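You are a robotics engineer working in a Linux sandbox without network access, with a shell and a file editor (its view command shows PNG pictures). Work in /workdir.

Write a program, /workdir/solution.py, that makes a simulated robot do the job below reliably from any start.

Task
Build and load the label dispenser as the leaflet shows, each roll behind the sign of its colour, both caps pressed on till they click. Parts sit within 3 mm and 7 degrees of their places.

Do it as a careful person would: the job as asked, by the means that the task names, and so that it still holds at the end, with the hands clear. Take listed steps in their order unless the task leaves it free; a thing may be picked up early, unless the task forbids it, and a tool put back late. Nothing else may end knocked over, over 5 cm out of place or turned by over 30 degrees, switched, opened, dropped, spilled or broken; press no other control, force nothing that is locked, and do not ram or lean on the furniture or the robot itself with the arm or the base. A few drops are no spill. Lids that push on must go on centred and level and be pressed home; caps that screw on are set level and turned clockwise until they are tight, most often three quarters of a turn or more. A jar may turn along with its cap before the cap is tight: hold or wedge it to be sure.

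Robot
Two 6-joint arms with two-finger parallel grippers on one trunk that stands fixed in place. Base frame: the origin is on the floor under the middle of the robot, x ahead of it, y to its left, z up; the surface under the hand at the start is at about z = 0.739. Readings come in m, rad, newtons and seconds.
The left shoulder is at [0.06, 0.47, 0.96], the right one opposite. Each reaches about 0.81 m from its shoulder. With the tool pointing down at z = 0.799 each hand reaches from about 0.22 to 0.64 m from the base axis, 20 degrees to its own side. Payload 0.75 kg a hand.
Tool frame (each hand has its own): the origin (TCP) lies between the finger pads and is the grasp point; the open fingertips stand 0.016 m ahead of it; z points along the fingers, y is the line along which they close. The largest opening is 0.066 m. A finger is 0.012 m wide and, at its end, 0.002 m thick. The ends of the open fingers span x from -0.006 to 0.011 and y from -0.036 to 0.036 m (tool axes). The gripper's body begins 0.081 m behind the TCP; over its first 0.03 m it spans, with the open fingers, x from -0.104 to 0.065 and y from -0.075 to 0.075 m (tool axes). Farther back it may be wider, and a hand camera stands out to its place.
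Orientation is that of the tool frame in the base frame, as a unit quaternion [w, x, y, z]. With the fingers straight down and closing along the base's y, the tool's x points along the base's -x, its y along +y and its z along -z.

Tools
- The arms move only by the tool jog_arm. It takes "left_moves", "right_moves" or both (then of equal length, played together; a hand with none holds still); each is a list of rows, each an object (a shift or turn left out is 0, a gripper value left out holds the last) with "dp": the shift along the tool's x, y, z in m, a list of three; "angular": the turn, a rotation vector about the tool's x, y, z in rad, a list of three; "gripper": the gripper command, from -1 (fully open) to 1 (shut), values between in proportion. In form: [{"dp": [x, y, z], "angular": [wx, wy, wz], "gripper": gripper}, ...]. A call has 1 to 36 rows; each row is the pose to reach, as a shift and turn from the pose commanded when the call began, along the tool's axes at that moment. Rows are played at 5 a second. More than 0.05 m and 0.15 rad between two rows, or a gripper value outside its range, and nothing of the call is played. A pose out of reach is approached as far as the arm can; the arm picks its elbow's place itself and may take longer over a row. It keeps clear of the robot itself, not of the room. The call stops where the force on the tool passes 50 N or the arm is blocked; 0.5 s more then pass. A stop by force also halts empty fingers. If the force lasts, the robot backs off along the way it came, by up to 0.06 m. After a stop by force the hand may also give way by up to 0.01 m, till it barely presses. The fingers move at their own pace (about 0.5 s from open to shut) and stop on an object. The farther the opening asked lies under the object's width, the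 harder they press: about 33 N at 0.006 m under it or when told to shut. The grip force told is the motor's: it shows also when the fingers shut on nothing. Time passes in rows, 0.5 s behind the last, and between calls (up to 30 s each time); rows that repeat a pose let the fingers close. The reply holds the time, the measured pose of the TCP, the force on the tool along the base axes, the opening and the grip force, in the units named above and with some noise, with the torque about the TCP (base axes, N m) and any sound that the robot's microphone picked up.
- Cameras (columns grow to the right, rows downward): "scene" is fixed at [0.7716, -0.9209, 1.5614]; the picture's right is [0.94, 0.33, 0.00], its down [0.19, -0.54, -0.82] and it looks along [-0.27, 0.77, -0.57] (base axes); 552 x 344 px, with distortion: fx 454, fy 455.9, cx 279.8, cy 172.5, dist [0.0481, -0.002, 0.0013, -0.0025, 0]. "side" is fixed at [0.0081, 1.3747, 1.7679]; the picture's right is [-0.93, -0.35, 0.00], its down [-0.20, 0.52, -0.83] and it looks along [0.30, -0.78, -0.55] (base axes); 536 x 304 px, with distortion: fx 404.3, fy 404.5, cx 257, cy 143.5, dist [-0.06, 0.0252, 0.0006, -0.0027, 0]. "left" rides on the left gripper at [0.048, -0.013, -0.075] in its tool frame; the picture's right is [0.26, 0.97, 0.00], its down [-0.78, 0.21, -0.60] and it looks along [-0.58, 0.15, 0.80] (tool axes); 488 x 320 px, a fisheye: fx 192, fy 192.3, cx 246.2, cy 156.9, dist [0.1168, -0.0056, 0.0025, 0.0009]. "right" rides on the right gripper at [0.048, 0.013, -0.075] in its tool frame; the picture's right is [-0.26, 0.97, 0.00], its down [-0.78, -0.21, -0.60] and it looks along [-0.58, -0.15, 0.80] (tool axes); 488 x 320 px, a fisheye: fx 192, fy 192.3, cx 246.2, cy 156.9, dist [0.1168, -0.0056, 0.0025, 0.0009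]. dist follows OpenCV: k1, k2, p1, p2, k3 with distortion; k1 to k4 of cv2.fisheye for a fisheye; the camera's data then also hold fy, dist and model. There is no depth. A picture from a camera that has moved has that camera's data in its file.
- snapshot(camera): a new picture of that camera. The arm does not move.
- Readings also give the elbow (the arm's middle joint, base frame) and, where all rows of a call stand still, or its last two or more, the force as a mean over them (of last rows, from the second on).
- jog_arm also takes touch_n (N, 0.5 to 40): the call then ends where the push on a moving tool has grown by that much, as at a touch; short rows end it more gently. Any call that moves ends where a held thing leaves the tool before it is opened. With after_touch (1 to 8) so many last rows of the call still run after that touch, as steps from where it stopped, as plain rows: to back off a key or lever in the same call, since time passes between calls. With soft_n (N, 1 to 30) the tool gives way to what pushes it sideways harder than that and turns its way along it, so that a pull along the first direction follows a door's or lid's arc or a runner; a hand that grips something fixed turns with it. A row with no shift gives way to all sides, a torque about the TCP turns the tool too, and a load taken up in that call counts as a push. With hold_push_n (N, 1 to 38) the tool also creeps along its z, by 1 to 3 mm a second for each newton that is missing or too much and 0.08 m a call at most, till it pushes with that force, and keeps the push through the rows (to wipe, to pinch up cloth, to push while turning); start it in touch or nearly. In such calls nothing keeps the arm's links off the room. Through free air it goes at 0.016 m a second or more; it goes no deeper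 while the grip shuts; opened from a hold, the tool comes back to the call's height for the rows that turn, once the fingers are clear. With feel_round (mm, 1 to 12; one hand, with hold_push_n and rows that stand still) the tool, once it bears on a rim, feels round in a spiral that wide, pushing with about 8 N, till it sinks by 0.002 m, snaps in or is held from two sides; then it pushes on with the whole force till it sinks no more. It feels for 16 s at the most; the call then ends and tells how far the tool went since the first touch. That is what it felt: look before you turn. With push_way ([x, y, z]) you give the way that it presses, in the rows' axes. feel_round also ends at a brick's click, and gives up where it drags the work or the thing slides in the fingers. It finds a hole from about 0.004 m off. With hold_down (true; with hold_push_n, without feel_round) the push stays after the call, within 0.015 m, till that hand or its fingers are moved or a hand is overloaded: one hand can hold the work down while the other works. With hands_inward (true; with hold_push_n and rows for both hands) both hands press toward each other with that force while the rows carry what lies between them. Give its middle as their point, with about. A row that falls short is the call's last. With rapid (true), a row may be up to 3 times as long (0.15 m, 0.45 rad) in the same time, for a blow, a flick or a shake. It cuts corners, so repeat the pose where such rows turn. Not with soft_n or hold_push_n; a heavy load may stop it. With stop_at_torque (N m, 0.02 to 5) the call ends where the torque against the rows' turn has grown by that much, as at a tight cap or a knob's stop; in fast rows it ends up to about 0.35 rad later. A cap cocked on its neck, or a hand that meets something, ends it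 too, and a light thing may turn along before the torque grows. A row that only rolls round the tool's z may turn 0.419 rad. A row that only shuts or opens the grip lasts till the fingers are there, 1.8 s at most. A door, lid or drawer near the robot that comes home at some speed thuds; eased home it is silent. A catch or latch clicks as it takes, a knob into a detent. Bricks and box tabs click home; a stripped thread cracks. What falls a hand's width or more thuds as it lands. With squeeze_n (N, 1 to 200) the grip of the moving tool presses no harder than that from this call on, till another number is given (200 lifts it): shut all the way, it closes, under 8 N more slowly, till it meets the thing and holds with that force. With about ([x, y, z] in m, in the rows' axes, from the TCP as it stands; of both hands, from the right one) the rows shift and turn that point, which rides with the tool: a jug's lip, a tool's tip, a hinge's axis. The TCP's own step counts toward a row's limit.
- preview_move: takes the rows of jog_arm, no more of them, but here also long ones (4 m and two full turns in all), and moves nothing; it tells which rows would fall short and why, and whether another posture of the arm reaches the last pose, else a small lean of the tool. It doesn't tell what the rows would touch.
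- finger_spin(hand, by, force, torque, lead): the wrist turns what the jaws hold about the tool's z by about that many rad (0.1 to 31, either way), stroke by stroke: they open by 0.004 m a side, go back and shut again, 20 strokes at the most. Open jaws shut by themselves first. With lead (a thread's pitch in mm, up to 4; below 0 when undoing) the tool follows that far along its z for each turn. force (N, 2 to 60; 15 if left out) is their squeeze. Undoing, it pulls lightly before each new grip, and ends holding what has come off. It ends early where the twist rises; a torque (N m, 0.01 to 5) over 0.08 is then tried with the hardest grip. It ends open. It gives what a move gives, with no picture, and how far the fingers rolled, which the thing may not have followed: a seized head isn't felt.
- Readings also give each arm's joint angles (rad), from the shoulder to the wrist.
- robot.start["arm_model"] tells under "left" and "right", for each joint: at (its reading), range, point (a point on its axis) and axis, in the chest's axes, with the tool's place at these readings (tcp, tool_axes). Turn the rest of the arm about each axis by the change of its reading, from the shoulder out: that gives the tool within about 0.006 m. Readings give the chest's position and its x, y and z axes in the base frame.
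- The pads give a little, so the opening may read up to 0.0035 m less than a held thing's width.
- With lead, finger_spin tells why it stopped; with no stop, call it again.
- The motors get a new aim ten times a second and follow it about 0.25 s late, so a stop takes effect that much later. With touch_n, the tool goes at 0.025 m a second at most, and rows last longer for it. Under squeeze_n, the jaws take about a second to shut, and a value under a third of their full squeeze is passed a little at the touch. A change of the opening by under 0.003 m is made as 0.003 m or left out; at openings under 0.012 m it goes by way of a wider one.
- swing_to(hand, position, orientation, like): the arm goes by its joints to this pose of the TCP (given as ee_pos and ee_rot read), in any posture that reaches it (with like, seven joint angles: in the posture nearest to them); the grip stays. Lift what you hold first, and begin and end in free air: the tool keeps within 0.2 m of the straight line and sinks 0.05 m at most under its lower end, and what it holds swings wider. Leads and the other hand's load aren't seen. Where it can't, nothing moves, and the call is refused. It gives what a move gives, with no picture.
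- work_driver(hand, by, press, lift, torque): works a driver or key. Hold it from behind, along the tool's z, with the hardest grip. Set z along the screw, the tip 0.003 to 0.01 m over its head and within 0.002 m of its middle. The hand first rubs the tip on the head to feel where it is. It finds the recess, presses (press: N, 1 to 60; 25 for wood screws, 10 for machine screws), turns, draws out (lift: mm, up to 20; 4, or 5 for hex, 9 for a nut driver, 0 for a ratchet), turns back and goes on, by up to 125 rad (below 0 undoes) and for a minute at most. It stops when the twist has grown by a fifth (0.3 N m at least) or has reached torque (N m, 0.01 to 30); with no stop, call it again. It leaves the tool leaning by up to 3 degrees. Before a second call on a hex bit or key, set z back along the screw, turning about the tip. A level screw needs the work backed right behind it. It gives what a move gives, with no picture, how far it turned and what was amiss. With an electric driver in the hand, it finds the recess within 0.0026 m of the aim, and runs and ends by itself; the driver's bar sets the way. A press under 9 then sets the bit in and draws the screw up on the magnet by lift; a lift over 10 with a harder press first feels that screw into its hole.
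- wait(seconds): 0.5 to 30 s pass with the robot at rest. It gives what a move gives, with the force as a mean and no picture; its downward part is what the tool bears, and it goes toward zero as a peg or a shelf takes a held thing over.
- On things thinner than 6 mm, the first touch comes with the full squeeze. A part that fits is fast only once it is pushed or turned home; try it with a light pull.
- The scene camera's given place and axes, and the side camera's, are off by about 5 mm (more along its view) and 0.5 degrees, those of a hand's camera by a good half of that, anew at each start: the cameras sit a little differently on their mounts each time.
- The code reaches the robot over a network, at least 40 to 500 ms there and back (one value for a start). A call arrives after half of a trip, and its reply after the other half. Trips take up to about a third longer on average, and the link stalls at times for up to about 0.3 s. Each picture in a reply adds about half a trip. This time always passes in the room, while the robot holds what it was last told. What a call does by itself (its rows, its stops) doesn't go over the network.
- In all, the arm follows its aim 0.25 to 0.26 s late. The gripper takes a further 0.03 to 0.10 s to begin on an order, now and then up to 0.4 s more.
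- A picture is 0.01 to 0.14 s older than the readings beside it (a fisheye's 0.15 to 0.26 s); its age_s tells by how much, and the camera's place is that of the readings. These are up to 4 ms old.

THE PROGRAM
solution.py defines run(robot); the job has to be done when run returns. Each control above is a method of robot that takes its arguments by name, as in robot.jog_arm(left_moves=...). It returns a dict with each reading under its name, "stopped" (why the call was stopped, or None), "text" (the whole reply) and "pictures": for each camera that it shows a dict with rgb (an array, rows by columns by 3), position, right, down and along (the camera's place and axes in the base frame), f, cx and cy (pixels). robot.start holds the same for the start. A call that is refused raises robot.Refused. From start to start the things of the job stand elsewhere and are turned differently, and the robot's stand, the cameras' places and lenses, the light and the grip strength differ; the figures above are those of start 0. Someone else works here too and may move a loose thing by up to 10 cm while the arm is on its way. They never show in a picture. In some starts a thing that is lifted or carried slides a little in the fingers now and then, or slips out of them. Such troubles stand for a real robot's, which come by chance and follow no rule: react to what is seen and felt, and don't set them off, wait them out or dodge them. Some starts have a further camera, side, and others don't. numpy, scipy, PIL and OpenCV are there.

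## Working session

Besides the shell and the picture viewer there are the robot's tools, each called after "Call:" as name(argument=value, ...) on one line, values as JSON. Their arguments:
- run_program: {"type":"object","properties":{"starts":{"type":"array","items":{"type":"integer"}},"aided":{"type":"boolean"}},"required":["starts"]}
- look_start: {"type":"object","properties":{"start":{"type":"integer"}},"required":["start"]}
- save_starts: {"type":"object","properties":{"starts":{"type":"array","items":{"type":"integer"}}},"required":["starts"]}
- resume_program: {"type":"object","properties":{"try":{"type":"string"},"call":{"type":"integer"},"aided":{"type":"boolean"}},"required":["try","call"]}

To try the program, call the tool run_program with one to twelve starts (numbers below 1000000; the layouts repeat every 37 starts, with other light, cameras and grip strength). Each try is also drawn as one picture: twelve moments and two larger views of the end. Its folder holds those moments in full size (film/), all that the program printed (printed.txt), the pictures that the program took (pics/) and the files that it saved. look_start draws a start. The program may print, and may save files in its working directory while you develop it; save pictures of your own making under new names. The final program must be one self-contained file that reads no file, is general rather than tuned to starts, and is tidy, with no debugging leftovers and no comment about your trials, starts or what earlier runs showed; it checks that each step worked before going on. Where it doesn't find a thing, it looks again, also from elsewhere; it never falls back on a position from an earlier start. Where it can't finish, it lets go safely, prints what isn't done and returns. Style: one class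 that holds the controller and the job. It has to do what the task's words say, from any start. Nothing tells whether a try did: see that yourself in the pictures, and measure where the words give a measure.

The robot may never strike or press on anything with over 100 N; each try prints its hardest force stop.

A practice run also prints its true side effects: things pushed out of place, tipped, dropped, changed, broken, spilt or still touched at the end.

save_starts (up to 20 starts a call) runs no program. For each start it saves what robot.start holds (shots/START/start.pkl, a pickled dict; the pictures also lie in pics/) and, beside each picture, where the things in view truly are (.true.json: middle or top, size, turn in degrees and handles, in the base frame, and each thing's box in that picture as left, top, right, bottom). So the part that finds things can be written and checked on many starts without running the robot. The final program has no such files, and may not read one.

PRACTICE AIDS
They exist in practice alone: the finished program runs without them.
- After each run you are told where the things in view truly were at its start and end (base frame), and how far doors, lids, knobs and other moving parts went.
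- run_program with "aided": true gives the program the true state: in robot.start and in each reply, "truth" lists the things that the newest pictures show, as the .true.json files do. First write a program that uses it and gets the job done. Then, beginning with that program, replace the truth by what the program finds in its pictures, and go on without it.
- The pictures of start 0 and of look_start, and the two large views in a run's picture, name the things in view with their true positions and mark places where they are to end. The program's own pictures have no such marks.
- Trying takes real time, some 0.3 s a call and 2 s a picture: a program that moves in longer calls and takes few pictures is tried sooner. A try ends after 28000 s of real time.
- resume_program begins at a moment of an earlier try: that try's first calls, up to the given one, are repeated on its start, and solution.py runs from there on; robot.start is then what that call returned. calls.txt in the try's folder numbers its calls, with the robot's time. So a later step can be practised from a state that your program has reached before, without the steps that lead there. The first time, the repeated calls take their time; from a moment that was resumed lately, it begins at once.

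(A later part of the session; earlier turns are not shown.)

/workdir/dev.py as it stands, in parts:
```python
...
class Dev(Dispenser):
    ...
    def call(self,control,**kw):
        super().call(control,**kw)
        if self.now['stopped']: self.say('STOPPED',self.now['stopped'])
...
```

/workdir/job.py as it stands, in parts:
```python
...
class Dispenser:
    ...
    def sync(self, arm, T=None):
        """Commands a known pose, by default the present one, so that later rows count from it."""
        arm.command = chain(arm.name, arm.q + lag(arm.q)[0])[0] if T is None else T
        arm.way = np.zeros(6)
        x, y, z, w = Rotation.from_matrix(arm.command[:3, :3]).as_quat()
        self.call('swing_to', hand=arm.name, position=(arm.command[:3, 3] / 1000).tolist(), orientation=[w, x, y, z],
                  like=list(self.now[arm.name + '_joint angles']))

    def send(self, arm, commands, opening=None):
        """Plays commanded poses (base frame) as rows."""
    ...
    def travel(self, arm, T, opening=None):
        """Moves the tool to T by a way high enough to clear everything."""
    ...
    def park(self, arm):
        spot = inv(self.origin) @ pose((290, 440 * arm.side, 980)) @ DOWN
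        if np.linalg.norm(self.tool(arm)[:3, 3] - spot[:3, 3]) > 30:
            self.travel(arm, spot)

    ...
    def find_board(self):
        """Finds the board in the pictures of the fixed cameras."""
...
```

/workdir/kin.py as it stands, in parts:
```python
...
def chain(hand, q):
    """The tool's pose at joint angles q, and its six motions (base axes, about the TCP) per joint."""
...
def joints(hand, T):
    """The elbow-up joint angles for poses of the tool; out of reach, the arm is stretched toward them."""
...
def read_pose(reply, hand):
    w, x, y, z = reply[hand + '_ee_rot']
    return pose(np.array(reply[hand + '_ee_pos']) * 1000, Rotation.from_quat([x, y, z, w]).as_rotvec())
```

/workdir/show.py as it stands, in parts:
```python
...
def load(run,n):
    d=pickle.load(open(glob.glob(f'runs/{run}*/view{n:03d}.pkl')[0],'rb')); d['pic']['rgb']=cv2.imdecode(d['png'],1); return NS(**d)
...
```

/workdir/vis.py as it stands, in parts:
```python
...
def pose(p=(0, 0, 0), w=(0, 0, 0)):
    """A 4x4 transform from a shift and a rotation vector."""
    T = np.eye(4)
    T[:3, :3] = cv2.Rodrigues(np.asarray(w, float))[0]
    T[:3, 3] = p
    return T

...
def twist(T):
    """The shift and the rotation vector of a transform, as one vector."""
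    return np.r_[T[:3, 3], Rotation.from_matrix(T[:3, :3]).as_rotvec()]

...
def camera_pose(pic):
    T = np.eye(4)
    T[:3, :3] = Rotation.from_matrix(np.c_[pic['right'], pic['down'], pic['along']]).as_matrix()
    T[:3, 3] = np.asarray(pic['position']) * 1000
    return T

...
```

Call:
run_program(starts=[0])

```text
start 0: the program ran to its end; ended at 155 s after 62 calls; force stops 0; side effects: none; picture: runs/008_start0/film.png
truly, at the start (base frame, m): divider plate middle [0.514, 0.393, 0.779], turned -87.0 degrees; divider plate middle [0.517, 0.348, 0.779], turned -87.0 degrees; divider plate middle [0.519, 0.303, 0.779], turned -87.0 degrees; divider plate middle [0.521, 0.258, 0.779], turned -87.0 degrees; roller middle [0.345, 0.316, 0.767], turned -87.0 degrees; roller middle [0.401, 0.319, 0.767], turned -87.0 degrees; sticker roll middle [0.556, -0.198, 0.786], turned -87.0 degrees; lane sign middle [0.455, -0.279, 0.769], turned -87.0 degrees; sticker roll middle [0.56, -0.283, 0.786], turned -87.0 degrees; lane sign middle [0.447, -0.129, 0.769], turned -87.0 degrees; sticker roll middle [0.551, -0.114, 0.786], turned -87.0 degrees; lane sign middle [0.451, -0.204, 0.769], turned -87.0 degrees; guide bar middle [0.352, 0.056, 0.765], turned -87.0 degrees; push cap middle [0.367, -0.143, 0.76], turned -87.0 degrees; push cap middle [0.371, -0.213, 0.76], turned -87.0 degrees; dispenser kit board middle [0.457, 0.062, 0.753], turned -87.0 degrees
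truly, at the end (base frame, m): divider plate middle [0.514, 0.393, 0.779], turned -87.0 degrees; divider plate middle [0.519, 0.095, 0.785], turned -87.0 degrees; divider plate middle [0.519, 0.303, 0.779], turned -87.0 degrees; divider plate middle [0.521, 0.258, 0.779], turned -87.0 degrees; roller middle [0.345, 0.316, 0.767], turned -87.0 degrees; roller middle [0.401, 0.319, 0.767], turned -87.0 degrees; sticker roll middle [0.556, -0.199, 0.786], turned -87.0 degrees; lane sign middle [0.455, -0.279, 0.769], turned -87.0 degrees; sticker roll middle [0.56, -0.283, 0.786], turned -87.0 degrees; lane sign middle [0.447, -0.129, 0.769], turned -87.0 degrees; sticker roll middle [0.551, -0.114, 0.786], turned -87.0 degrees; lane sign middle [0.451, -0.204, 0.769], turned -87.0 degrees; guide bar middle [0.352, 0.056, 0.765], turned -87.0 degrees; push cap middle [0.367, -0.143, 0.76], turned -87.0 degrees; push cap middle [0.371, -0.213, 0.76], turned -87.0 degrees; dispenser base middle [0.497, 0.064, 0.776], turned -87.0 degrees
[1.0 0.7 -0.1 | 0 0 -2] w 19.0
77     sight divider 3 True 97 0.54 [0.7 0.0 -0.0 | 0 0 1] at [75.0 282.6 -0.0 | 0 -0 -2]
80     settle [0.4 0.4 0.5 | -1 -6 2]
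84   look 9 l 913 0.83 [0.2 0.2 0.3 | -2 1 -1] base [1.0 0.7 -0.1 | 0 0 -2] w 4.0
84     sight divider 3 True 82 0.51 [-0.2 -0.1 -0.6 | 8 -5 1] at [73.0 282.8 22.0 | 7 7 -4]
90   look 10 l 960 0.79 [0.7 0.1 -0.9 | -3 2 -3] base [-0.3 0.0 -0.1 | 0 0 -1] w 4.0
90     sight divider 3 True 93 0.71 [0.2 0.0 0.0 | -4 7 -2] at [0.8 70.3 128.8 | -3 -3 7]
99   look 11 r 749 0.8 [0.6 -0.3 -0.0 | -3 0 -7] base [-0.6 -0.2 -0.2 | -0 0 -2] w 65.9
108 plan divider 3 0.0s cost 0.2 left at [ 0.5 -0.  34.3] dir [10.1 -0.2] cam 82
111   look 12 l 1070 0.81 [0.6 0.2 -0.2 | -1 1 -0] base [-0.0 -0.1 -0.1 | -0 0 1] w 4.0
111     sight divider 3 True 87 0.76 [-0.1 0.1 1.2 | 1 8 -1] at [63.2 30.0 45.4 | 3 -6 4]
121     settle [-1.0 -0.1 17.5 | 3 -6 3] [-0.8 0.5 -1.6 | 2 2 0] [-0.3 0.6 -1.2 | 4 6 -4] [-0.1 0.1 -1.8 | -2 2 -2] [1.0 -0.6 0.7 | -1 -2 4] [0.4 -1.2 1.1 | -0 -6 -2]
121   look 13 l 962 0.8 [0.5 -0.1 -0.1 | -3 2 -1] base [0.1 -0.2 -0.1 | -0 0 -0] w 4.0
121     sight divider 3 True 88 0.79 [-0.0 -0.0 0.1 | 0 -0 0] at [65.1 28.6 29.0 | -4 -7 -1]
130     settle [0.7 -1.0 7.1 | -3 -7 -0] [-1.1 2.4 -1.4 | 6 4 -3] [-0.2 1.4 -1.4 | 2 2 -3] [-0.6 0.1 -0.3 | -1 2 7] [-0.6 -1.1 -0.4 | -4 3 0] [-1.0 -0.7 1.4 | -4 1 -8]
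130   look 14 l 963 0.82 [0.2 0.0 0.2 | -2 0 -2] base [-0.0 -0.2 -0.1 | -0 0 1] w 4.0
130     sight divider 3 True 89 0.8 [-0.0 0.0 0.2 | 1 0 -0] at [63.4 28.8 23.0 | -5 0 -6]
139     settle [-0.6 -0.8 1.1 | -5 0 -7] [0.5 -0.3 0.9 | 0 -4 2] [-0.8 2.1 -2.0 | 7 6 1] [0.4 0.8 0.1 | 2 2 0] [0.7 0.5 0.2 | 0 0 0] [0.8 -0.6 1.2 | -2 -2 2]
139   look 15 l 952 0.81 [0.6 -0.2 -0.3 | -3 2 0] base [0.1 -0.1 -0.1 | -0 0 1] w 4.0
139     sight divider 3 True 88 0.8 [-0.0 0.0 0.0 | -1 -1 -0] at [65.4 29.2 23.5 | -6 -2 3]
141     settle [1.2 -0.4 1.6 | -6 -2 2] [0.4 0.1 0.4 | -3 -0 1]
143 11 [-0.3 -0.3 11.7 | -0 -0 -1] [-3.4, 3.6, 2.9]
145 8 [0.6 -0.7 8.8 | -2 -0 -1] [-1.0, 0.6, 2.2]
146 5 [0.6 -1.1 8.7 | -5 0 4] [-2.4, 1.2, 5.5]
148 2 [0.9 -1.3 8.4 | -5 -2 5] [2.9, -2.9, 11.4]
148   look 16 l 940 0.8 [0.2 -0.2 -0.2 | -2 3 1] base [0.1 0.0 -0.1 | -1 0 0] w 4.0
148     sight divider 3 True 65 0.79 [0.1 0.1 -0.1 | 4 3 -1] at [65.3 28.8 16.6 | -3 -8 5]
154   look 17 l 1097 0.76 [0.6 2.0 -0.2 | 0 3 2] base [0.6 -1.3 0.0 | -0 0 -1] w 20.0
154     sight divider 3 True 103 0.82 [0.0 -0.1 -3.2 | -1 -1 -3] at [64.9 28.8 13.4 | -3 -9 -0]
```

```bash
cd /workdir && head -22 runs/008_start0/printed.txt | cut -c1-220; S=1.6 python3 show.py 008 8 11 15 17
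```

```text
18   look 1 l 1176 0.82 [-3.1 1.2 -11.2 | -8 17 -31] base [0.1 -0.2 -0.0 | 0 0 0] w 65.9
24   look 2 l 938 0.76 [0.5 0.7 0.0 | -2 -4 1] base [-0.1 0.1 -0.0 | 0 0 -1] w 65.9
31   look 3 l 638 0.83 [1.0 0.5 -0.4 | -5 2 0] base [-0.5 0.0 -0.0 | 0 0 -0] w 65.9
42   look 4 r 1005 0.78 [1.3 7.5 -2.2 | 33 -37 -133] base [0.2 0.4 -0.0 | 0 0 -1] w 65.9
47   look 5 r 768 0.76 [1.0 1.0 -0.6 | -2 -3 0] base [-0.2 -0.1 -0.1 | -0 0 -2] w 65.9
55   look 6 r 326 0.78 [-0.3 0.4 -0.1 | 1 4 -1] base [-0.2 0.0 -0.1 | -0 0 -2] w 65.9
61 plan divider 3 0.0s cost 0.3 left at [ 0. -0. 35.] dir [ 9.9 -0. ] cam 82
74   look 7 l 1083 0.82 [0.5 0.3 -0.1 | -2 -3 1] base [0.8 0.8 -0.1 | -0 0 -3] w 35.0
74     sight divider 3 True 89 0.84 [-0.7 0.1 -0.0 | 0 -0 -3] at [74.3 282.6 -0.0 | 0 -0 -3]
77     settle [1.2 -0.2 -0.0 | -1 -3 -1]
77   look 8 l 974 0.79 [0.3 0.1 -0.1 | -3 2 -3] base [1.0 0.7 -0.1 | 0 0 -2] w 19.0
77     sight divider 3 True 97 0.54 [0.7 0.0 -0.0 | 0 0 1] at [75.0 282.6 -0.0 | 0 -0 -2]
80     settle [0.4 0.4 0.5 | -1 -6 2]
84   look 9 l 913 0.83 [0.2 0.2 0.3 | -2 1 -1] base [1.0 0.7 -0.1 | 0 0 -2] w 4.0
84     sight divider 3 True 82 0.51 [-0.2 -0.1 -0.6 | 8 -5 1] at [73.0 282.8 22.0 | 7 7 -4]
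90   look 10 l 960 0.79 [0.7 0.1 -0.9 | -3 2 -3] base [-0.3 0.0 -0.1 | 0 0 -1] w 4.0
90     sight divider 3 True 93 0.71 [0.2 0.0 0.0 | -4 7 -2] at [0.8 70.3 128.8 | -3 -3 7]
99   look 11 r 749 0.8 [0.6 -0.3 -0.0 | -3 0 -7] base [-0.6 -0.2 -0.2 | -0 0 -2] w 65.9
108 plan divider 3 0.0s cost 0.2 left at [ 0.5 -0.  34.3] dir [10.1 -0.2] cam 82
111   look 12 l 1070 0.81 [0.6 0.2 -0.2 | -1 1 -0] base [-0.0 -0.1 -0.1 | -0 0 1] w 4.0
111     sight divider 3 True 87 0.76 [-0.1 0.1 1.2 | 1 8 -1] at [63.2 30.0 45.4 | 3 -6 4]
121     settle [-1.0 -0.1 17.5 | 3 -6 3] [-0.8 0.5 -1.6 | 2 2 0] [-0.3 0.6 -1.2 | 4 6 -4] [-0.1 0.1 -1.8 | -2 2 -2] [1.0 -0.6 0.7 | -1 -2 4] [0.4 -1.2 1.1 | -0 -6 -2]
```

View /workdir/v/a.png

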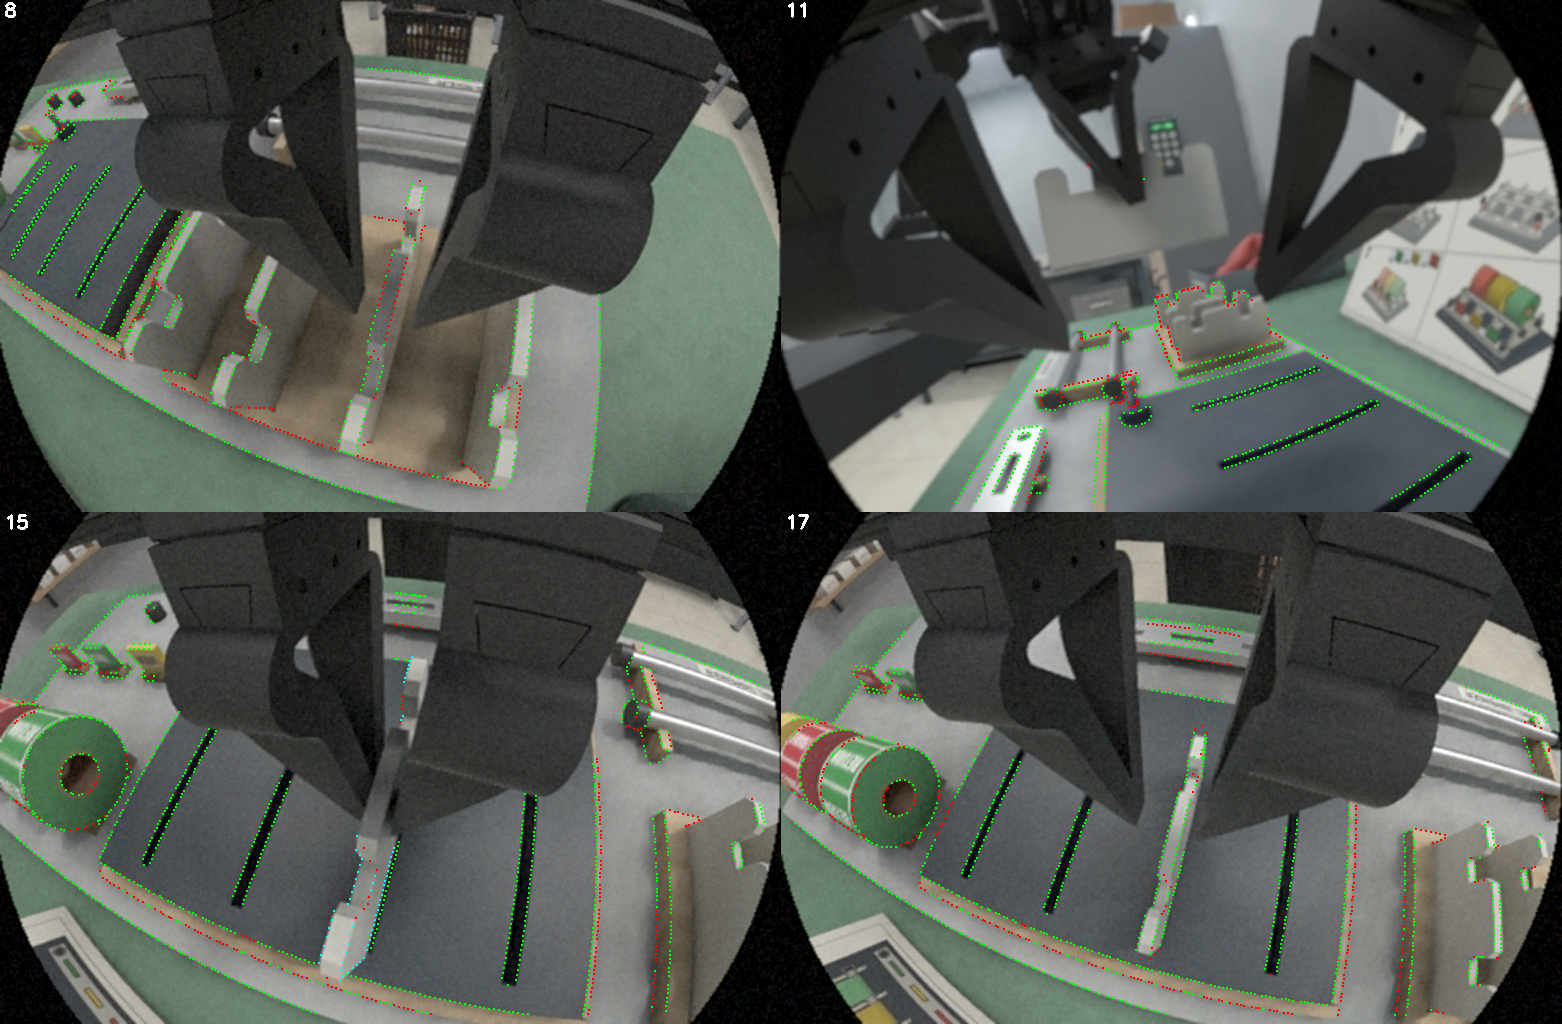

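```bash
cd /workdir && cat > solution.py <<'EOF'
import sys; sys.path.insert(0,'/workdir')
from dev import *
def run(robot):
    d=Dev(robot); d.find_board(); L,R=d.arms
    for a in d.arms: d.sync(a)
    for a in d.arms: d.park(a)
    rng=np.random.default_rng(0); log=[]
    for arm in d.arms:
        T=pose((60,30*arm.side,110),(0,-.4,0))@DOWN
        d.travel(arm,T); q0=joints(arm.name,arm.command); qc=q0.copy()
        def note(tag): log.append(dict(h=arm.name,tag=tag,qc=qc.copy(),q=arm.q,j=np.array(d.now[arm.name+'_joint angles'])[[0,1,3,4,5,6]],T=read_pose(d.now,arm.name)))
        for i in range(10): d.send(arm,[arm.command]*2); note('zero')
        A=np.array([6,25,10,10,10,10])/1000
        for i in range(110):
            m=rng.random(6)<.35; qc[m]=(q0+A*rng.uniform(-1,1,6))[m]
            d.send(arm,[chain(arm.name,qc)[0]]*2); note('step')
            if i%10==0: d.call('wait',seconds=1); note('wait')
            if i%22==0: log[-1]['cam']=camera_pose(robot.snapshot(camera=arm.name)['pictures'][arm.name])
        d.park(arm)
    pickle.dump(log,open('log.pkl','wb'))
EOF
```

```text
(no output)
```

Call:
run_program(starts=[5], aided=true)

```text
start 5: the program ran to its end; ended at 344 s after 280 calls; force stops 0; side effects: none; picture: runs/009_start5/film.png
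truly, at the start (base frame, m): divider plate middle [0.467, 0.318, 0.786], turned -89.0 degrees; divider plate middle [0.467, 0.273, 0.786], turned -89.0 degrees; divider plate middle [0.468, 0.228, 0.786], turned -89.0 degrees; divider plate middle [0.469, 0.183, 0.786], turned -89.0 degrees; roller middle [0.295, 0.247, 0.774], turned -89.0 degrees; roller middle [0.351, 0.248, 0.774], turned -89.0 degrees; sticker roll middle [0.488, -0.274, 0.793], turned -89.0 degrees; lane sign middle [0.384, -0.351, 0.776], turned -89.0 degrees; sticker roll middle [0.49, -0.359, 0.793], turned -89.0 degrees; lane sign middle [0.382, -0.202, 0.776], turned -89.0 degrees; sticker roll middle [0.486, -0.189, 0.793], turned -89.0 degrees; lane sign middle [0.383, -0.276, 0.776], turned -89.0 degrees; guide bar middle [0.293, -0.013, 0.772], turned -89.0 degrees; push cap middle [0.292, -0.193, 0.767], turned -99.0 degrees; push cap middle [0.303, -0.283, 0.767], turned -89.0 degrees; dispenser kit board middle [0.398, -0.011, 0.76], turned -89.0 degrees
truly, at the end (base frame, m): divider plate middle [0.467, 0.318, 0.786], turned -89.0 degrees; divider plate middle [0.467, 0.273, 0.786], turned -89.0 degrees; divider plate middle [0.468, 0.228, 0.786], turned -89.0 degrees; divider plate middle [0.469, 0.183, 0.786], turned -89.0 degrees; roller middle [0.295, 0.247, 0.774], turned -89.0 degrees; roller middle [0.351, 0.248, 0.774], turned -89.0 degrees; sticker roll middle [0.488, -0.274, 0.793], turned -89.0 degrees; lane sign middle [0.384, -0.351, 0.776], turned -89.0 degrees; sticker roll middle [0.49, -0.359, 0.793], turned -89.0 degrees; lane sign middle [0.382, -0.202, 0.776], turned -89.0 degrees; sticker roll middle [0.486, -0.189, 0.793], turned -89.0 degrees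; lane sign middle [0.383, -0.276, 0.776], turned -89.0 degrees; guide bar middle [0.293, -0.013, 0.772], turned -89.0 degrees; push cap middle [0.292, -0.193, 0.767], turned -99.0 degrees; push cap middle [0.303, -0.283, 0.767], turned -89.0 degrees; red t-shirt middle [0.659, 0.502, 0.783], its own corners (two of the hem, then the upper outer ends) [[0.592, 0.508, 0.752], [0.653, 0.502, 0.752], [0.695, 0.413, 0.753], [0.601, 0.563, 0.751]], the middle of its top edge [0.762, 0.481, 0.752], 19% lying open
```

```bash
cd /workdir && cat > t_fr.py <<'EOF'
from kit import *
import pickle
np.set_printoptions(suppress=True,linewidth=200,precision=1)
log=pickle.load(open('runs/009_start5/log.pkl','rb'))
for h in ('left','right'):
    L=[e for e in log if e['h']==h]; q0=L[0]['qc']; print(q0)
    if h=='left':
      for e in L[:40]: print(e['tag'],((e['qc']-q0)*1e3).round().astype(int),((e['q']-q0)*1e3).round().astype(int),((e['j']-q0)*1e3).round().astype(int),(e['T']-L[0]['T'])[:3,3])
    for e in L:
        if 'cam' in e: print(twist(inv(inv(L[11]['T'])@L[11]['cam'])@inv(e['T'])@e['cam'])*[1,1,1,1e3,1e3,1e3])
    C=np.array([e['qc']-q0 for e in L])*1e3; Q=np.array([e['q']-q0 for e in L])*1e3
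    for j in range(6):
        best=[]
        for w in np.arange(0,22,.25):
            y=C[0,j]; Y=[]
            for c in C[:,j]: y=np.clip(y,c-w,c+w); Y.append(y)
            r=(Q[:,j]-Y)[20:]; best.append((r.std().round(2),w,r.mean().round(1),np.corrcoef(r[1:],r[:-1])[0,1].round(2)))
        print(j,'sd,w,c,autocorr',*min(best))
EOF
python3 t_fr.py
```

```text
[ 1.   0.8  0.9 -0.4  1.2  1.1]
zero [0 0 0 0 0 0] [ 2 20 -7  1  8  1] [ 3 22 -9  3  8 -2] [0. 0. 0.]
zero [0 0 0 0 0 0] [ 2 20 -7  1  8  1] [ 3 22 -9  3  8 -2] [0. 0. 0.]
zero [0 0 0 0 0 0] [ 2 20 -7  1  8  1] [ 3 22 -9  3  8 -2] [0. 0. 0.]
zero [0 0 0 0 0 0] [ 2 20 -7  1  8  1] [ 3 22 -9  3  8 -2] [0. 0. 0.]
zero [0 0 0 0 0 0] [ 2 20 -7  1  8  1] [ 3 22 -9  3  8 -2] [0. 0. 0.]
zero [0 0 0 0 0 0] [ 2 20 -7  1  8  1] [ 3 22 -9  3  8 -2] [0. 0. 0.]
zero [0 0 0 0 0 0] [ 2 20 -7  1  8  1] [ 3 22 -9  3  8 -2] [0. 0. 0.]
zero [0 0 0 0 0 0] [ 2 20 -7  1  8  1] [ 3 22 -9  3  8 -2] [0. 0. 0.]
zero [0 0 0 0 0 0] [ 2 20 -7  1  8  1] [ 3 22 -9  3  8 -2] [0. 0. 0.]
zero [0 0 0 0 0 0] [ 2 20 -7  1  8  1] [ 3 22 -9  3  8 -2] [0. 0. 0.]
step [ 0 11  1  9  0  0] [ 2 21  0 10  3 -1] [ 1 24 -5 12  6 -2] [-1.7  0.1 -3.7]
wait [ 0 11  1  9  0  0] [ 2 21  0 10  3  0] [ 1 24 -5 12  6 -2] [-1.8  0.1 -3.7]
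step [ 0 -4  1 -8  0  0] [ 1 23 -4  0  5 -2] [ 1 24 -5  0  6 -2] [ 0.1  0.9 -3.2]
step [ 0 -4  1 -8  0  0] [ 1 23 -4  0  5 -2] [ 1 24 -5  0  6 -2] [ 0.1  0.9 -3.2]
step [ 0 -4  1 -8  0  2] [ 1 23 -4  0  5 -2] [ 1 24 -5  0  6 -2] [ 0.1  0.9 -3.2]
step [-2 -4  1  6  0 -9] [ 2 22 -1  0  3 -1] [ 1 24 -4  1  6 -2] [-0.2  1.  -3.5]
step [-2 22 -3  6  3 -9] [ 2 33  5  0  0  0] [ 1 36  0  3  4 -2] [ -1.5   2.4 -11.7]
step [-2 22 -3  6  3 -9] [ 2 33  5  0  0  0] [ 1 36  0  3  4 -2] [ -1.5   2.4 -11.7]
step [-2 22 -3  6 10 -9] [ 0 34  2  5  7 -7] [ 1 36  0  5  9 -5] [ -1.7   3.4 -11.8]
step [ 4 22 -3  6 10  9] [ 3 33  3  3  6  5] [ 3 36  0  5  9  3] [ -2.7   2.5 -11.9]
step [ 3 22 -3 -9 10 -9] [ 2 33  6 -7  6 -4] [ 3 36  0 -6  9 -7] [ -1.4   4.  -11.8]
step [ 5 22 -3 -9  2  1] [ 2 34  4 -5  2 -4] [ 3 36  2 -6  4 -4] [ -1.1   3.1 -12.2]
wait [ 5 22 -3 -9  2  1] [ 2 34  4 -5  2 -4] [ 3 36  2 -6  4 -4] [ -1.1   3.1 -12.2]
step [ 5 22  1 -9  2  1] [ 2 34  8 -4 -2 -1] [ 3 36  5 -6 -1 -2] [ -1.3   3.  -13. ]
step [ 5 22 -8 -9  2  1] [ 2 34  5 -4  1  0] [ 3 36  2 -4  2 -2] [ -1.3   2.9 -12.2]
step [ 5 24 -8 -4  2  1] [ 2 34  5 -4  1  0] [ 3 36  2 -4  2 -2] [ -1.3   2.9 -12.2]
step [ 5 24  3 -4  9  5] [ 3 37  4 -4  8  5] [ 3 38  2 -4  9  5] [ -2.    3.9 -13.6]
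step [ 5 21  1 -4  9  1] [ 2 38  1 -1 12  1] [ 3 38  2  0 11  0] [ -2.5   4.1 -13.9]
step [ 5  4  1 -4  3  1] [ 3 37  4  2  7 -2] [ 3 38  2  1  8 -4] [ -2.8   3.3 -14.1]
step [5 4 1 5 3 1] [ 3 36  5  1  7  2] [ 3 38  3  1  8  0] [ -2.9   3.5 -14.3]
step [ 5  4  1  5  3 -7] [ 3 37  3  3  8 -1] [ 3 38  3  5  8 -4] [ -3.2   3.2 -14.4]
step [ 5  4  1  5  3 -7] [ 3 37  3  3  8 -1] [ 3 38  3  5  8 -4] [ -3.2   3.2 -14.4]
step [ 2  4  1  5  3 -7] [ 3 36  6  5  4 -7] [ 3 38  3  5  8 -7] [ -3.2   3.  -14.3]
wait [ 2  4  1  5  3 -7] [ 3 36  6  5  4 -7] [ 3 38  3  5  8 -7] [ -3.2   3.  -14.3]
step [ 2  4  1  5  3 -5] [ 3 36  6  5  4 -7] [ 3 38  3  5  8 -7] [ -3.2   3.  -14.3]
step [ 2  4  1  4  3 10] [ 3 37  6  4  4  6] [ 3 38  7  5  2  5] [ -3.2   2.9 -15. ]
step [ 2  4  1  4  3 10] [ 3 37  6  4  4  6] [ 3 38  7  5  2  5] [ -3.2   2.9 -15. ]
step [ 2  4  1  9  3 10] [ 2 36 10  5  0  8] [ 3 38  7  7  2  9] [ -3.3   3.  -15.2]
step [ 2  4 10  9  3 10] [ 3 35 23  5 -7 10] [ 3 38 19  7 -3  9] [ -4.7   4.5 -19.1]
step [ 2  4 10  0  3 -8] [ 3 37 14  5 10 -6] [ 3 38 12  5  9 -9] [ -5.    5.7 -17.8]
[ 0.  0. -0. -0.  0. -0.]
[ 0.  -0.3  0.2 -1.1 -0.7 -1.3]
[ 0.  -0.1 -0.  -2.6 -0.2 -0.2]
[ 0.  -0.1  0.2 -2.3 -1.7 -0.3]
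[ 0.1 -0.2  0.  -2.3  0.5  0.9]
0 sd,w,c,autocorr 1.06 1.5 -0.7 0.55
1 sd,w,c,autocorr 2.48 14.25 25.2 0.63
2 sd,w,c,autocorr 3.56 3.0 6.1 0.5
3 sd,w,c,autocorr 2.37 1.25 2.9 0.31
4 sd,w,c,autocorr 4.42 1.0 1.9 0.32
5 sd,w,c,autocorr 2.75 1.75 -1.0 0.47
[ 0.9  0.7  1.1 -0.4  1.1  1. ]
[ 0.  0.  0.  0. -0.  0.]
[-0.5  0.1  0.2  2.  -0.  -1.7]
[ 0.1 -0.   0.4  0.2  0.2  0.1]
[-0.2  0.   0.3 -0.7  0.7  0.6]
[-0.1 -0.5  0.2 -1.9  2.5  0.8]
0 sd,w,c,autocorr 1.11 3.0 0.9 0.69
1 sd,w,c,autocorr 2.87 16.5 23.9 0.87
2 sd,w,c,autocorr 4.65 4.0 8.3 0.84
3 sd,w,c,autocorr 2.86 1.0 2.3 0.54
4 sd,w,c,autocorr 5.02 0.75 1.0 0.63
5 sd,w,c,autocorr 3.42 1.0 0.3 0.53
```

```bash
cd /workdir && cat > t_fr2.py <<'EOF'
from kit import *
import pickle
np.set_printoptions(suppress=True,linewidth=200,precision=2)
log=pickle.load(open('runs/009_start5/log.pkl','rb'))
for h in ('left','right'):
    L=[e for e in log if e['h']==h and e['tag']=='step']; q0=L[0]['qc']; J=chain(h,q0)[1]
    C=np.array([e['qc']-q0 for e in L])*1e3; Q=np.array([e['q']-q0 for e in L])*1e3
    def play(c,w):
        y=c[0]; Y=[]
        for v in c: y=np.clip(y,v-w,v+w); Y.append(y)
        return np.array(Y)
    Y=np.stack([play(C[:,j],w) for j,w in enumerate((2,15,3,1.5,1.5,1.5))],1)
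    X=np.c_[C,Y-C,np.ones(len(C))][8:]
    P=np.array([np.r_[e['T'][:3,3]-L[0]['T'][:3,3]] for e in L])
    for j in range(6):
        b=np.linalg.lstsq(X,Q[8:,j],rcond=None)[0]; r=Q[8:,j]-X@b; print(h,j,b,r.std().round(2),np.corrcoef(r[1:],r[:-1])[0,1].round(2))
    for k in range(3):
        b=np.linalg.lstsq(X,P[8:,k],rcond=None)[0]; r=P[8:,k]-X@b; print(' xyz'[k+1],b,r.std().round(2),np.corrcoef(r[1:],r[:-1])[0,1].round(2),'J',J[k]/1000)
    R=(Q-Y)[8:]; print(np.corrcoef(R.T))
EOF
python3 t_fr2.py
```

```text
left 0 [ 0.99  0.09 -0.04  0.07  0.01 -0.06  0.87  0.07 -0.12  0.22  0.06 -0.17  0.77] 0.88 0.34
left 1 [ 0.05  0.87  0.03  0.01  0.17 -0.1   0.19  0.89 -0.02 -0.36  0.07 -0.36 23.45] 2.12 0.55
left 2 [-0.11  0.07  1.04 -0.11  0.18  0.    0.71 -0.01  1.36 -0.06  0.94 -0.23  5.59] 3.08 0.36
left 3 [ 0.24 -0.06  0.18  0.74 -0.06  0.1   0.32 -0.04  0.08  0.28 -0.18  0.3  -0.79] 2.05 0.14
left 4 [ 0.37 -0.23 -0.09 -0.09  0.96 -0.14  0.37 -0.17 -0.42 -0.22  0.86 -0.57 -1.93] 4.09 0.18
left 5 [-0.46  0.02 -0.2   0.04  0.    0.78 -0.77 -0.02 -0.39  0.09  0.33  0.78  0.13] 2.4 0.35
x [-0.5  -0.07 -0.16 -0.12 -0.12  0.03 -0.59 -0.06 -0.12 -0.09 -0.22  0.14 -0.61] 0.58 0.53 J [-0.45 -0.05 -0.14 -0.15 -0.09 -0.  ]
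y [-0.37  0.01  0.21 -0.13  0.22 -0.02 -0.15  0.02  0.25 -0.19  0.35 -0.13  2.24] 0.71 0.39 J [-0.4   0.07  0.2  -0.09  0.17 -0.  ]
z [ -0.02  -0.53  -0.37  -0.01  -0.19   0.06  -0.39  -0.52  -0.43   0.23  -0.37   0.29 -10.21] 1.34 0.56 J [ 0.   -0.6  -0.34 -0.06 -0.04 -0.  ]
[[ 1.    0.21 -0.12 -0.46  0.04  0.16]
 [ 0.21  1.   -0.3  -0.06  0.53 -0.18]
 [-0.12 -0.3   1.   -0.1  -0.6   0.16]
 [-0.46 -0.06 -0.1   1.    0.12 -0.49]
 [ 0.04  0.53 -0.6   0.12  1.   -0.13]
 [ 0.16 -0.18  0.16 -0.49 -0.13  1.  ]]
right 0 [ 0.87  0.05  0.06  0.04 -0.07 -0.05  1.14  0.06  0.05  0.02 -0.43 -0.17  0.53] 1.07 0.63
right 1 [-0.68  0.91 -0.16  0.19 -0.17  0.13 -1.05  0.94 -0.14  0.96 -0.65  0.74 32.95] 2.41 0.64
right 2 [ 0.58 -0.01  0.78 -0.27  0.05  0.07  1.03 -0.16  0.64 -0.78 -0.25 -0.02  5.41] 4.01 0.74
right 3 [-0.04  0.04 -0.13  1.05  0.01  0.06 -0.5   0.03 -0.44  1.05  0.    0.33  3.52] 2.57 0.38
right 4 [-0.09  0.04 -0.07  0.21  0.54 -0.18 -0.1   0.25 -0.27  0.55 -1.19 -0.39  5.71] 4.11 0.44
right 5 [-0.16 -0.08 -0.04 -0.32 -0.    0.98 -0.04 -0.11 -0.05 -0.63 -0.28  0.93 -1.19] 3.2 0.42
x [-0.42 -0.08 -0.12 -0.15 -0.02  0.01 -0.52 -0.08 -0.03 -0.13  0.36  0.03  0.95] 0.67 0.41 J [-0.44 -0.04 -0.15 -0.14 -0.09 -0.  ]
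y [ 0.28 -0.05 -0.13  0.11 -0.12 -0.01  0.29 -0.05 -0.1   0.1   0.14 -0.02 -0.79] 0.68 0.48 J [ 0.4  -0.05 -0.2   0.09 -0.17  0.  ]
z [ 0.21 -0.53 -0.15 -0.09  0.06 -0.1   0.3  -0.5  -0.09 -0.38  0.5  -0.43 -0.32] 1.2 0.48 J [ 0.   -0.59 -0.35 -0.06 -0.05  0.  ]
[[ 1.    0.09 -0.15 -0.41  0.2   0.24]
 [ 0.09  1.   -0.59  0.    0.42 -0.21]
 [-0.15 -0.59  1.   -0.02 -0.62  0.44]
 [-0.41  0.   -0.02  1.    0.29 -0.56]
 [ 0.2   0.42 -0.62  0.29  1.   -0.38]
 [ 0.24 -0.21  0.44 -0.56 -0.38  1.  ]]
```

```bash
cd /workdir && cat >> t_fr2.py <<'EOF'
    if h=='left':
        Jc=J.copy(); Jc[:3]/=1000
        E=(R-R.mean(0))@Jc.T; D=(np.diff(C,axis=0)@Jc.T)[7:]
        print(E.std(0)); print(np.corrcoef(E.T,D.T)[:6,6:]); print(np.corrcoef(E.T))
        print(np.corrcoef(np.diff(E,axis=0).T,D[1:].T)[:6,6:])
        o=np.argsort(np.linalg.norm(D[1:,:3],axis=1)+.2*np.linalg.norm(D[1:,3:],axis=1))
        dQ=np.diff(Q,axis=0)[8:]; dC=np.diff(C,axis=0)[8:]
        for i in o[8:48]: print(dC[i].round().astype(int),dQ[i].round().astype(int),round(np.linalg.norm(D[i+1,:3]),1),round(np.linalg.norm(D[i+1,3:]),1))
EOF
python3 t_fr2.py | sed -n 16,80p
```

```text
[0.64 0.86 1.61 4.41 3.27 2.82]
[[-0.11  0.23 -0.03  0.11  0.14  0.09]
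 [ 0.22 -0.21  0.1  -0.18 -0.18 -0.08]
 [-0.11  0.13 -0.12  0.14  0.15 -0.01]
 [ 0.21 -0.29  0.15 -0.3  -0.2   0.07]
 [ 0.14 -0.26  0.18 -0.2  -0.26 -0.13]
 [ 0.06 -0.08  0.02  0.04 -0.09 -0.38]]
[[ 1.   -0.25  0.6  -0.6  -0.64  0.13]
 [-0.25  1.   -0.6   0.74  0.66  0.45]
 [ 0.6  -0.6   1.   -0.77 -0.66  0.05]
 [-0.6   0.74 -0.77  1.    0.67  0.09]
 [-0.64  0.66 -0.66  0.67  1.    0.18]
 [ 0.13  0.45  0.05  0.09  0.18  1.  ]]
[[ 0.12  0.19  0.17 -0.12 -0.    0.28]
 [ 0.29 -0.19  0.19 -0.31 -0.22  0.1 ]
 [-0.13  0.17 -0.22  0.21  0.25 -0.07]
 [ 0.19 -0.37  0.24 -0.4  -0.25  0.1 ]
 [ 0.08 -0.16  0.21 -0.16 -0.28 -0.14]
 [-0.11 -0.04 -0.03  0.08  0.03 -0.39]]
[0 0 0 0 0 0] [-1  0  0  2 -4 -3] 0.0 0.0
[0 0 0 0 0 0] [0 0 0 0 0 0] 0.0 0.0
[0 0 0 0 0 1] [0 0 0 0 0 0] 0.0 1.2
[0 0 0 0 1 0] [0 0 0 0 0 0] 0.1 0.6
[ 0 -1  0  0  0  0] [0 0 0 0 0 0] 0.3 0.6
[ 0  0  0  0  0 -3] [ 0 -1  3 -1 -5  0] 0.0 2.9
[1 0 0 0 0 0] [0 0 0 0 0 0] 0.5 0.8
[ 0  0  0  0  0 -6] [ 0  1 -1 -1  2 -4] 0.0 5.5
[0 0 0 0 0 6] [0 0 0 0 0 0] 0.0 5.5
[ 0  0  0 -4  0  0] [ 0 -1  3 -5 -3  5] 0.7 3.7
[ 0  0  0  0  0 -7] [ 0  1 -2  2  2 -3] 0.0 7.2
[ 0  0  1 -5  0  3] [0 0 0 0 0 0] 0.8 4.3
[0 0 0 0 0 8] [ 0 -1  3 -2 -4  6] 0.2 7.3
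[ 0  0  0  2 -4  0] [ 0  4 -2  1  1  0] 0.9 4.4
[0 0 0 5 0 0] [ 0 -2  4  1 -3  3] 0.9 4.6
[ 0  0  0  0  0 10] [ 0  1 -1  0  0  8] 0.0 10.1
[0 0 0 5 2 0] [-2  0  0  6  0 -4] 1.1 5.8
[-3  0  0  0  0  0] [ 0 -2  3  1 -4 -6] 1.7 2.8
[0 0 4 0 0 0] [ 0  0  4  0 -4  3] 1.6 3.8
[ 0 -1  0  0  0 -7] [0 0 0 0 0 0] 0.9 7.1
[-2  0  1  0 -7  0] [ 2 -2  4 -7  0  3] 1.3 5.5
[ 0  0  0  0 -6  0] [ 0  0  0  3 -1 -1] 1.2 6.3
[ 0  0  0  0  6 -2] [ 0  1 -1  0  1  0] 1.2 6.6
[ 0  0  2  0 -9  0] [ 0  1 -3 -3  0 -1] 1.2 6.7
[  0   0   0   0   0 -13] [-1 -1  1  0 -9 -7] 0.0 13.0
[0 2 0 5 0 0] [0 0 0 0 0 0] 1.6 5.2
[0 0 0 0 7 0] [ 0 -1  2 -2 -2  1] 1.3 6.7
[ 0  0  0 -3  0 12] [ 0  1 -1  2  6  0] 0.6 10.8
[ 0  0 -2  0 -4  0] [-1  0 -4  3  0 -2] 1.6 6.0
[0 0 0 7 1 0] [-2  6 -5 11  9 -1] 1.3 7.3
[0 0 0 0 7 4] [ 0  0 -1  0  0  0] 1.4 7.7
[ 0  0  0  0  0 15] [ 0  1  0  0 -1 13] 0.1 15.0
[  0   0   1   0   4 -10] [  0   1   4   3   1 -10] 1.0 10.7
[0 0 0 8 0 0] [-1 -4  1 11 -6  4] 1.5 8.3
[0 0 0 8 0 0] [0 0 1 0 0 4] 1.5 8.3
[ 0  0  4  0  0 -9] [ 2  1 -3 -4  4  0] 1.5 10.6
[  2   0   0 -12   0   0] [ -1  -1   1 -13   0   4] 1.1 12.8
[-5  0  0  0  0  0] [ 0 -1  7 -4 -4 -1] 2.8 4.6
[ 0 -5  0  0  0 -2] [ 0  1 -5  0  9  0] 2.8 4.4
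[5 1 0 0 0 0] [ 1  1 -1  0  1  3] 2.8 4.6
right 0 [ 0.87  0.05  0.06  0.04 -0.07 -0.05  1.14  0.06  0.05  0.02 -0.43 -0.17  0.53] 1.07 0.63
right 1 [-0.68  0.91 -0.16  0.19 -0.17  0.13 -1.05  0.94 -0.14  0.96 -0.65  0.74 32.95] 2.41 0.64
right 2 [ 0.58 -0.01  0.78 -0.27  0.05  0.07  1.03 -0.16  0.64 -0.78 -0.25 -0.02  5.41] 4.01 0.74
right 3 [-0.04  0.04 -0.13  1.05  0.01  0.06 -0.5   0.03 -0.44  1.05  0.    0.33  3.52] 2.57 0.38
right 4 [-0.09  0.04 -0.07  0.21  0.54 -0.18 -0.1   0.25 -0.27  0.55 -1.19 -0.39  5.71] 4.11 0.44
right 5 [-0.16 -0.08 -0.04 -0.32 -0.    0.98 -0.04 -0.11 -0.05 -0.63 -0.28  0.93 -1.19] 3.2 0.42
```

```bash
cd /workdir && cat > t_fr3.py <<'EOF'
from kit import *
import pickle
np.set_printoptions(suppress=True,linewidth=200,precision=2)
log=pickle.load(open('runs/009_start5/log.pkl','rb'))
for h in ('left','right'):
    L=[e for e in log if e['h']==h and e['tag']=='step']; q0=L[0]['qc']; J=chain(h,q0)[1]
    C=np.array([e['qc']-q0 for e in L])*1e3; Q=np.array([e['q']-q0 for e in L])*1e3; Qj=np.array([e['j']-q0 for e in L])*1e3
    D=np.array([np.r_[e['T'][:3,3]-chain(h,e['j'])[0][:3,3],1e3*twist(e['T']@inv(chain(h,e['j'])[0]))[3:]] for e in L])
    print('T - FK(j)',D.mean(0),D.std(0), 'q-j',(Q-Qj).std(0))
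    for j in range(6):
        best=[]
        for w in np.arange(0,22,.25):
            y=C[0,j]; Y=[]
            for c in C[:,j]: y=np.clip(y,c-w,c+w); Y.append(y)
            r=(Qj[:,j]-Y)[20:]; best.append((r.std().round(2),w,r.mean().round(1),np.corrcoef(r[1:],r[:-1])[0,1].round(2)))
        print(j,'sd,w,c,autocorr',*min(best))
    if h=='right':
        for i in range(30,66): print(np.diff(C,axis=0)[i].round().astype(int),np.diff(Qj,axis=0)[i].round().astype(int),(Qj-C)[i+1].round().astype(int))
EOF
python3 t_fr3.py
```

```text
T - FK(j) [-0.03  0.34  0.27 -0.23 -0.85  0.98] [0.3  0.31 0.28 0.98 0.99 1.22] q-j [0.69 0.92 1.69 1.05 1.68 1.2 ]
0 sd,w,c,autocorr 1.24 1.5 -0.6 0.53
1 sd,w,c,autocorr 2.43 14.5 26.9 0.69
2 sd,w,c,autocorr 3.12 3.0 3.4 0.5
3 sd,w,c,autocorr 2.17 1.0 4.1 0.35
4 sd,w,c,autocorr 4.28 1.0 3.3 0.3
5 sd,w,c,autocorr 2.63 1.75 -2.8 0.46
T - FK(j) [-0.15 -0.26  0.2   0.23 -0.61 -0.62] [0.32 0.31 0.43 1.2  0.97 1.04] q-j [0.64 1.   1.71 1.09 1.65 1.19]
0 sd,w,c,autocorr 1.08 3.0 0.8 0.6
1 sd,w,c,autocorr 2.94 16.5 25.7 0.86
2 sd,w,c,autocorr 4.64 3.75 6.2 0.84
3 sd,w,c,autocorr 2.66 0.75 3.2 0.5
4 sd,w,c,autocorr 4.69 0.75 2.0 0.54
5 sd,w,c,autocorr 3.42 1.0 -1.2 0.56
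[10  0  0  0  0  0] [ 5  1  0  5  1 -2] [-2 12  9  1 -3  1]
[0 0 1 0 6 0] [ 0  2 -2  0 14  0] [-2 14  6  1  6  1]
[ 0 -8  0  0  0  0] [ 0  0  0  0  2 -4] [-2 22  6  1  8 -3]
[-7 21  0  5  0  0] [ 0 12 -2  5  2  0] [ 5 13  4  1 10 -3]
[ 3  0 -9  4  0  0] [ 0  0 -1  9 -4  2] [ 2 13 12  6  6 -1]
[ 0  0  0 -9  0  0] [ 0  0 -6 -9  0  0] [ 2 13  6  5  6 -1]
[0 0 0 0 6 0] [ 0  0  0 -2 -3  0] [ 2 13  6  3 -4 -1]
[-6  0  0  0  0  0] [-3  0  0 -1  2  0] [ 4 13  6  2 -2 -1]
[  2   0  10   0 -13   0] [ 0  0  4  0 -7  2] [ 3 13 -1  2  4  1]
[ -2   0 -16   0   0   2] [ 0  0 -7  3  0 -2] [ 5 13  8  5  4 -3]
[ 0 -3  0 -6  0 -3] [-2  0 -2 -5  1  0] [ 3 16  6  6  5  0]
[  0 -30   0   0   0   0] [ 0 -1  0 -2  0  0] [ 3 45  6  4  5  0]
[ 0 25  0 15  0  0] [ 0  0  0  7 -5 -2] [ 3 20  6 -4  0 -2]
[ 0 -8  0  0 11  4] [ 0  0 -2  7 18  0] [ 3 28  4  3  7 -6]
[  3   0  12   1 -13   0] [ 0  0  0  2 -9  0] [ 0 28 -8  4 10 -6]
[0 0 0 0 0 7] [0 0 0 0 0 0] [  0  28  -8   5  10 -13]
[0 0 0 0 0 0] [0 0 0 0 0 0] [  0  28  -8   5  10 -13]
[ -1   0   5 -13  15   2] [  0   0   4 -12   7   9] [ 2 28 -9  5  3 -6]
[  0   0 -12   0   0   0] [0 0 3 0 3 0] [ 2 28  6  5  6 -6]
[ 0  0 12  0  0  2] [ 0  0  7 -4 -5  5] [ 1 28  1  1  1 -3]
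[ 0  0  0 -2  0  0] [0 0 0 0 0 0] [ 1 28  1  3  1 -3]
[  0   7 -14   0   0   0] [ 0  0 -8  0  2 -1] [ 1 21  8  3  3 -4]
[-1  0  0 16  0  0] [ 0  0  0 16  0  1] [ 3 21  8  3  3 -3]
[  7   0   0   0   0 -11] [  0   0   0   3  -2 -12] [-5 21  8  6  1 -4]
[0 0 0 0 0 0] [ 0  0  0  2  0 -2] [-5 21  8  8  1 -6]
[  0 -17  18 -17   0   0] [  2   0   8 -19   0   2] [-3 38 -2  6  1 -4]
[ -5   0   0   0 -13   8] [  0   0   4  -4 -10  12] [ 2 38  2  2  4  0]
[  0   0 -18   0   0   0] [  0   0 -12   0   1  -1] [ 2 38  8  2  5 -1]
[ 6  0  0  9  3 -8] [3 0 0 2 0 0] [-1 38  8 -5  2  7]
[-8  0  4  0  0  7] [-1 -2  1  5  4  0] [ 5 36  5  0  6  0]
[ 0  0  0  0 -3  0] [-2  0  0  0 -4  0] [ 3 36  5  0  5  0]
[ 0  0  2  0 14  0] [ 0  0  2 -1  2  3] [ 3 36  6 -1 -7  3]
[-2 32 -7  0  0  0] [ 0  0  2  1  0 -2] [ 6  4 15  0 -7  1]
[  0 -42   0  -6  -2   0] [ 0 -2 -9 -3 12 -1] [ 6 44  6  3  7  0]
[ 5  0  0 10  1  0] [ 0 -2 -2 10  0  0] [ 0 42  4  3  5  0]
[0 0 4 0 0 0] [0 0 0 0 2 0] [ 0 42 -1  3  7  0]
```

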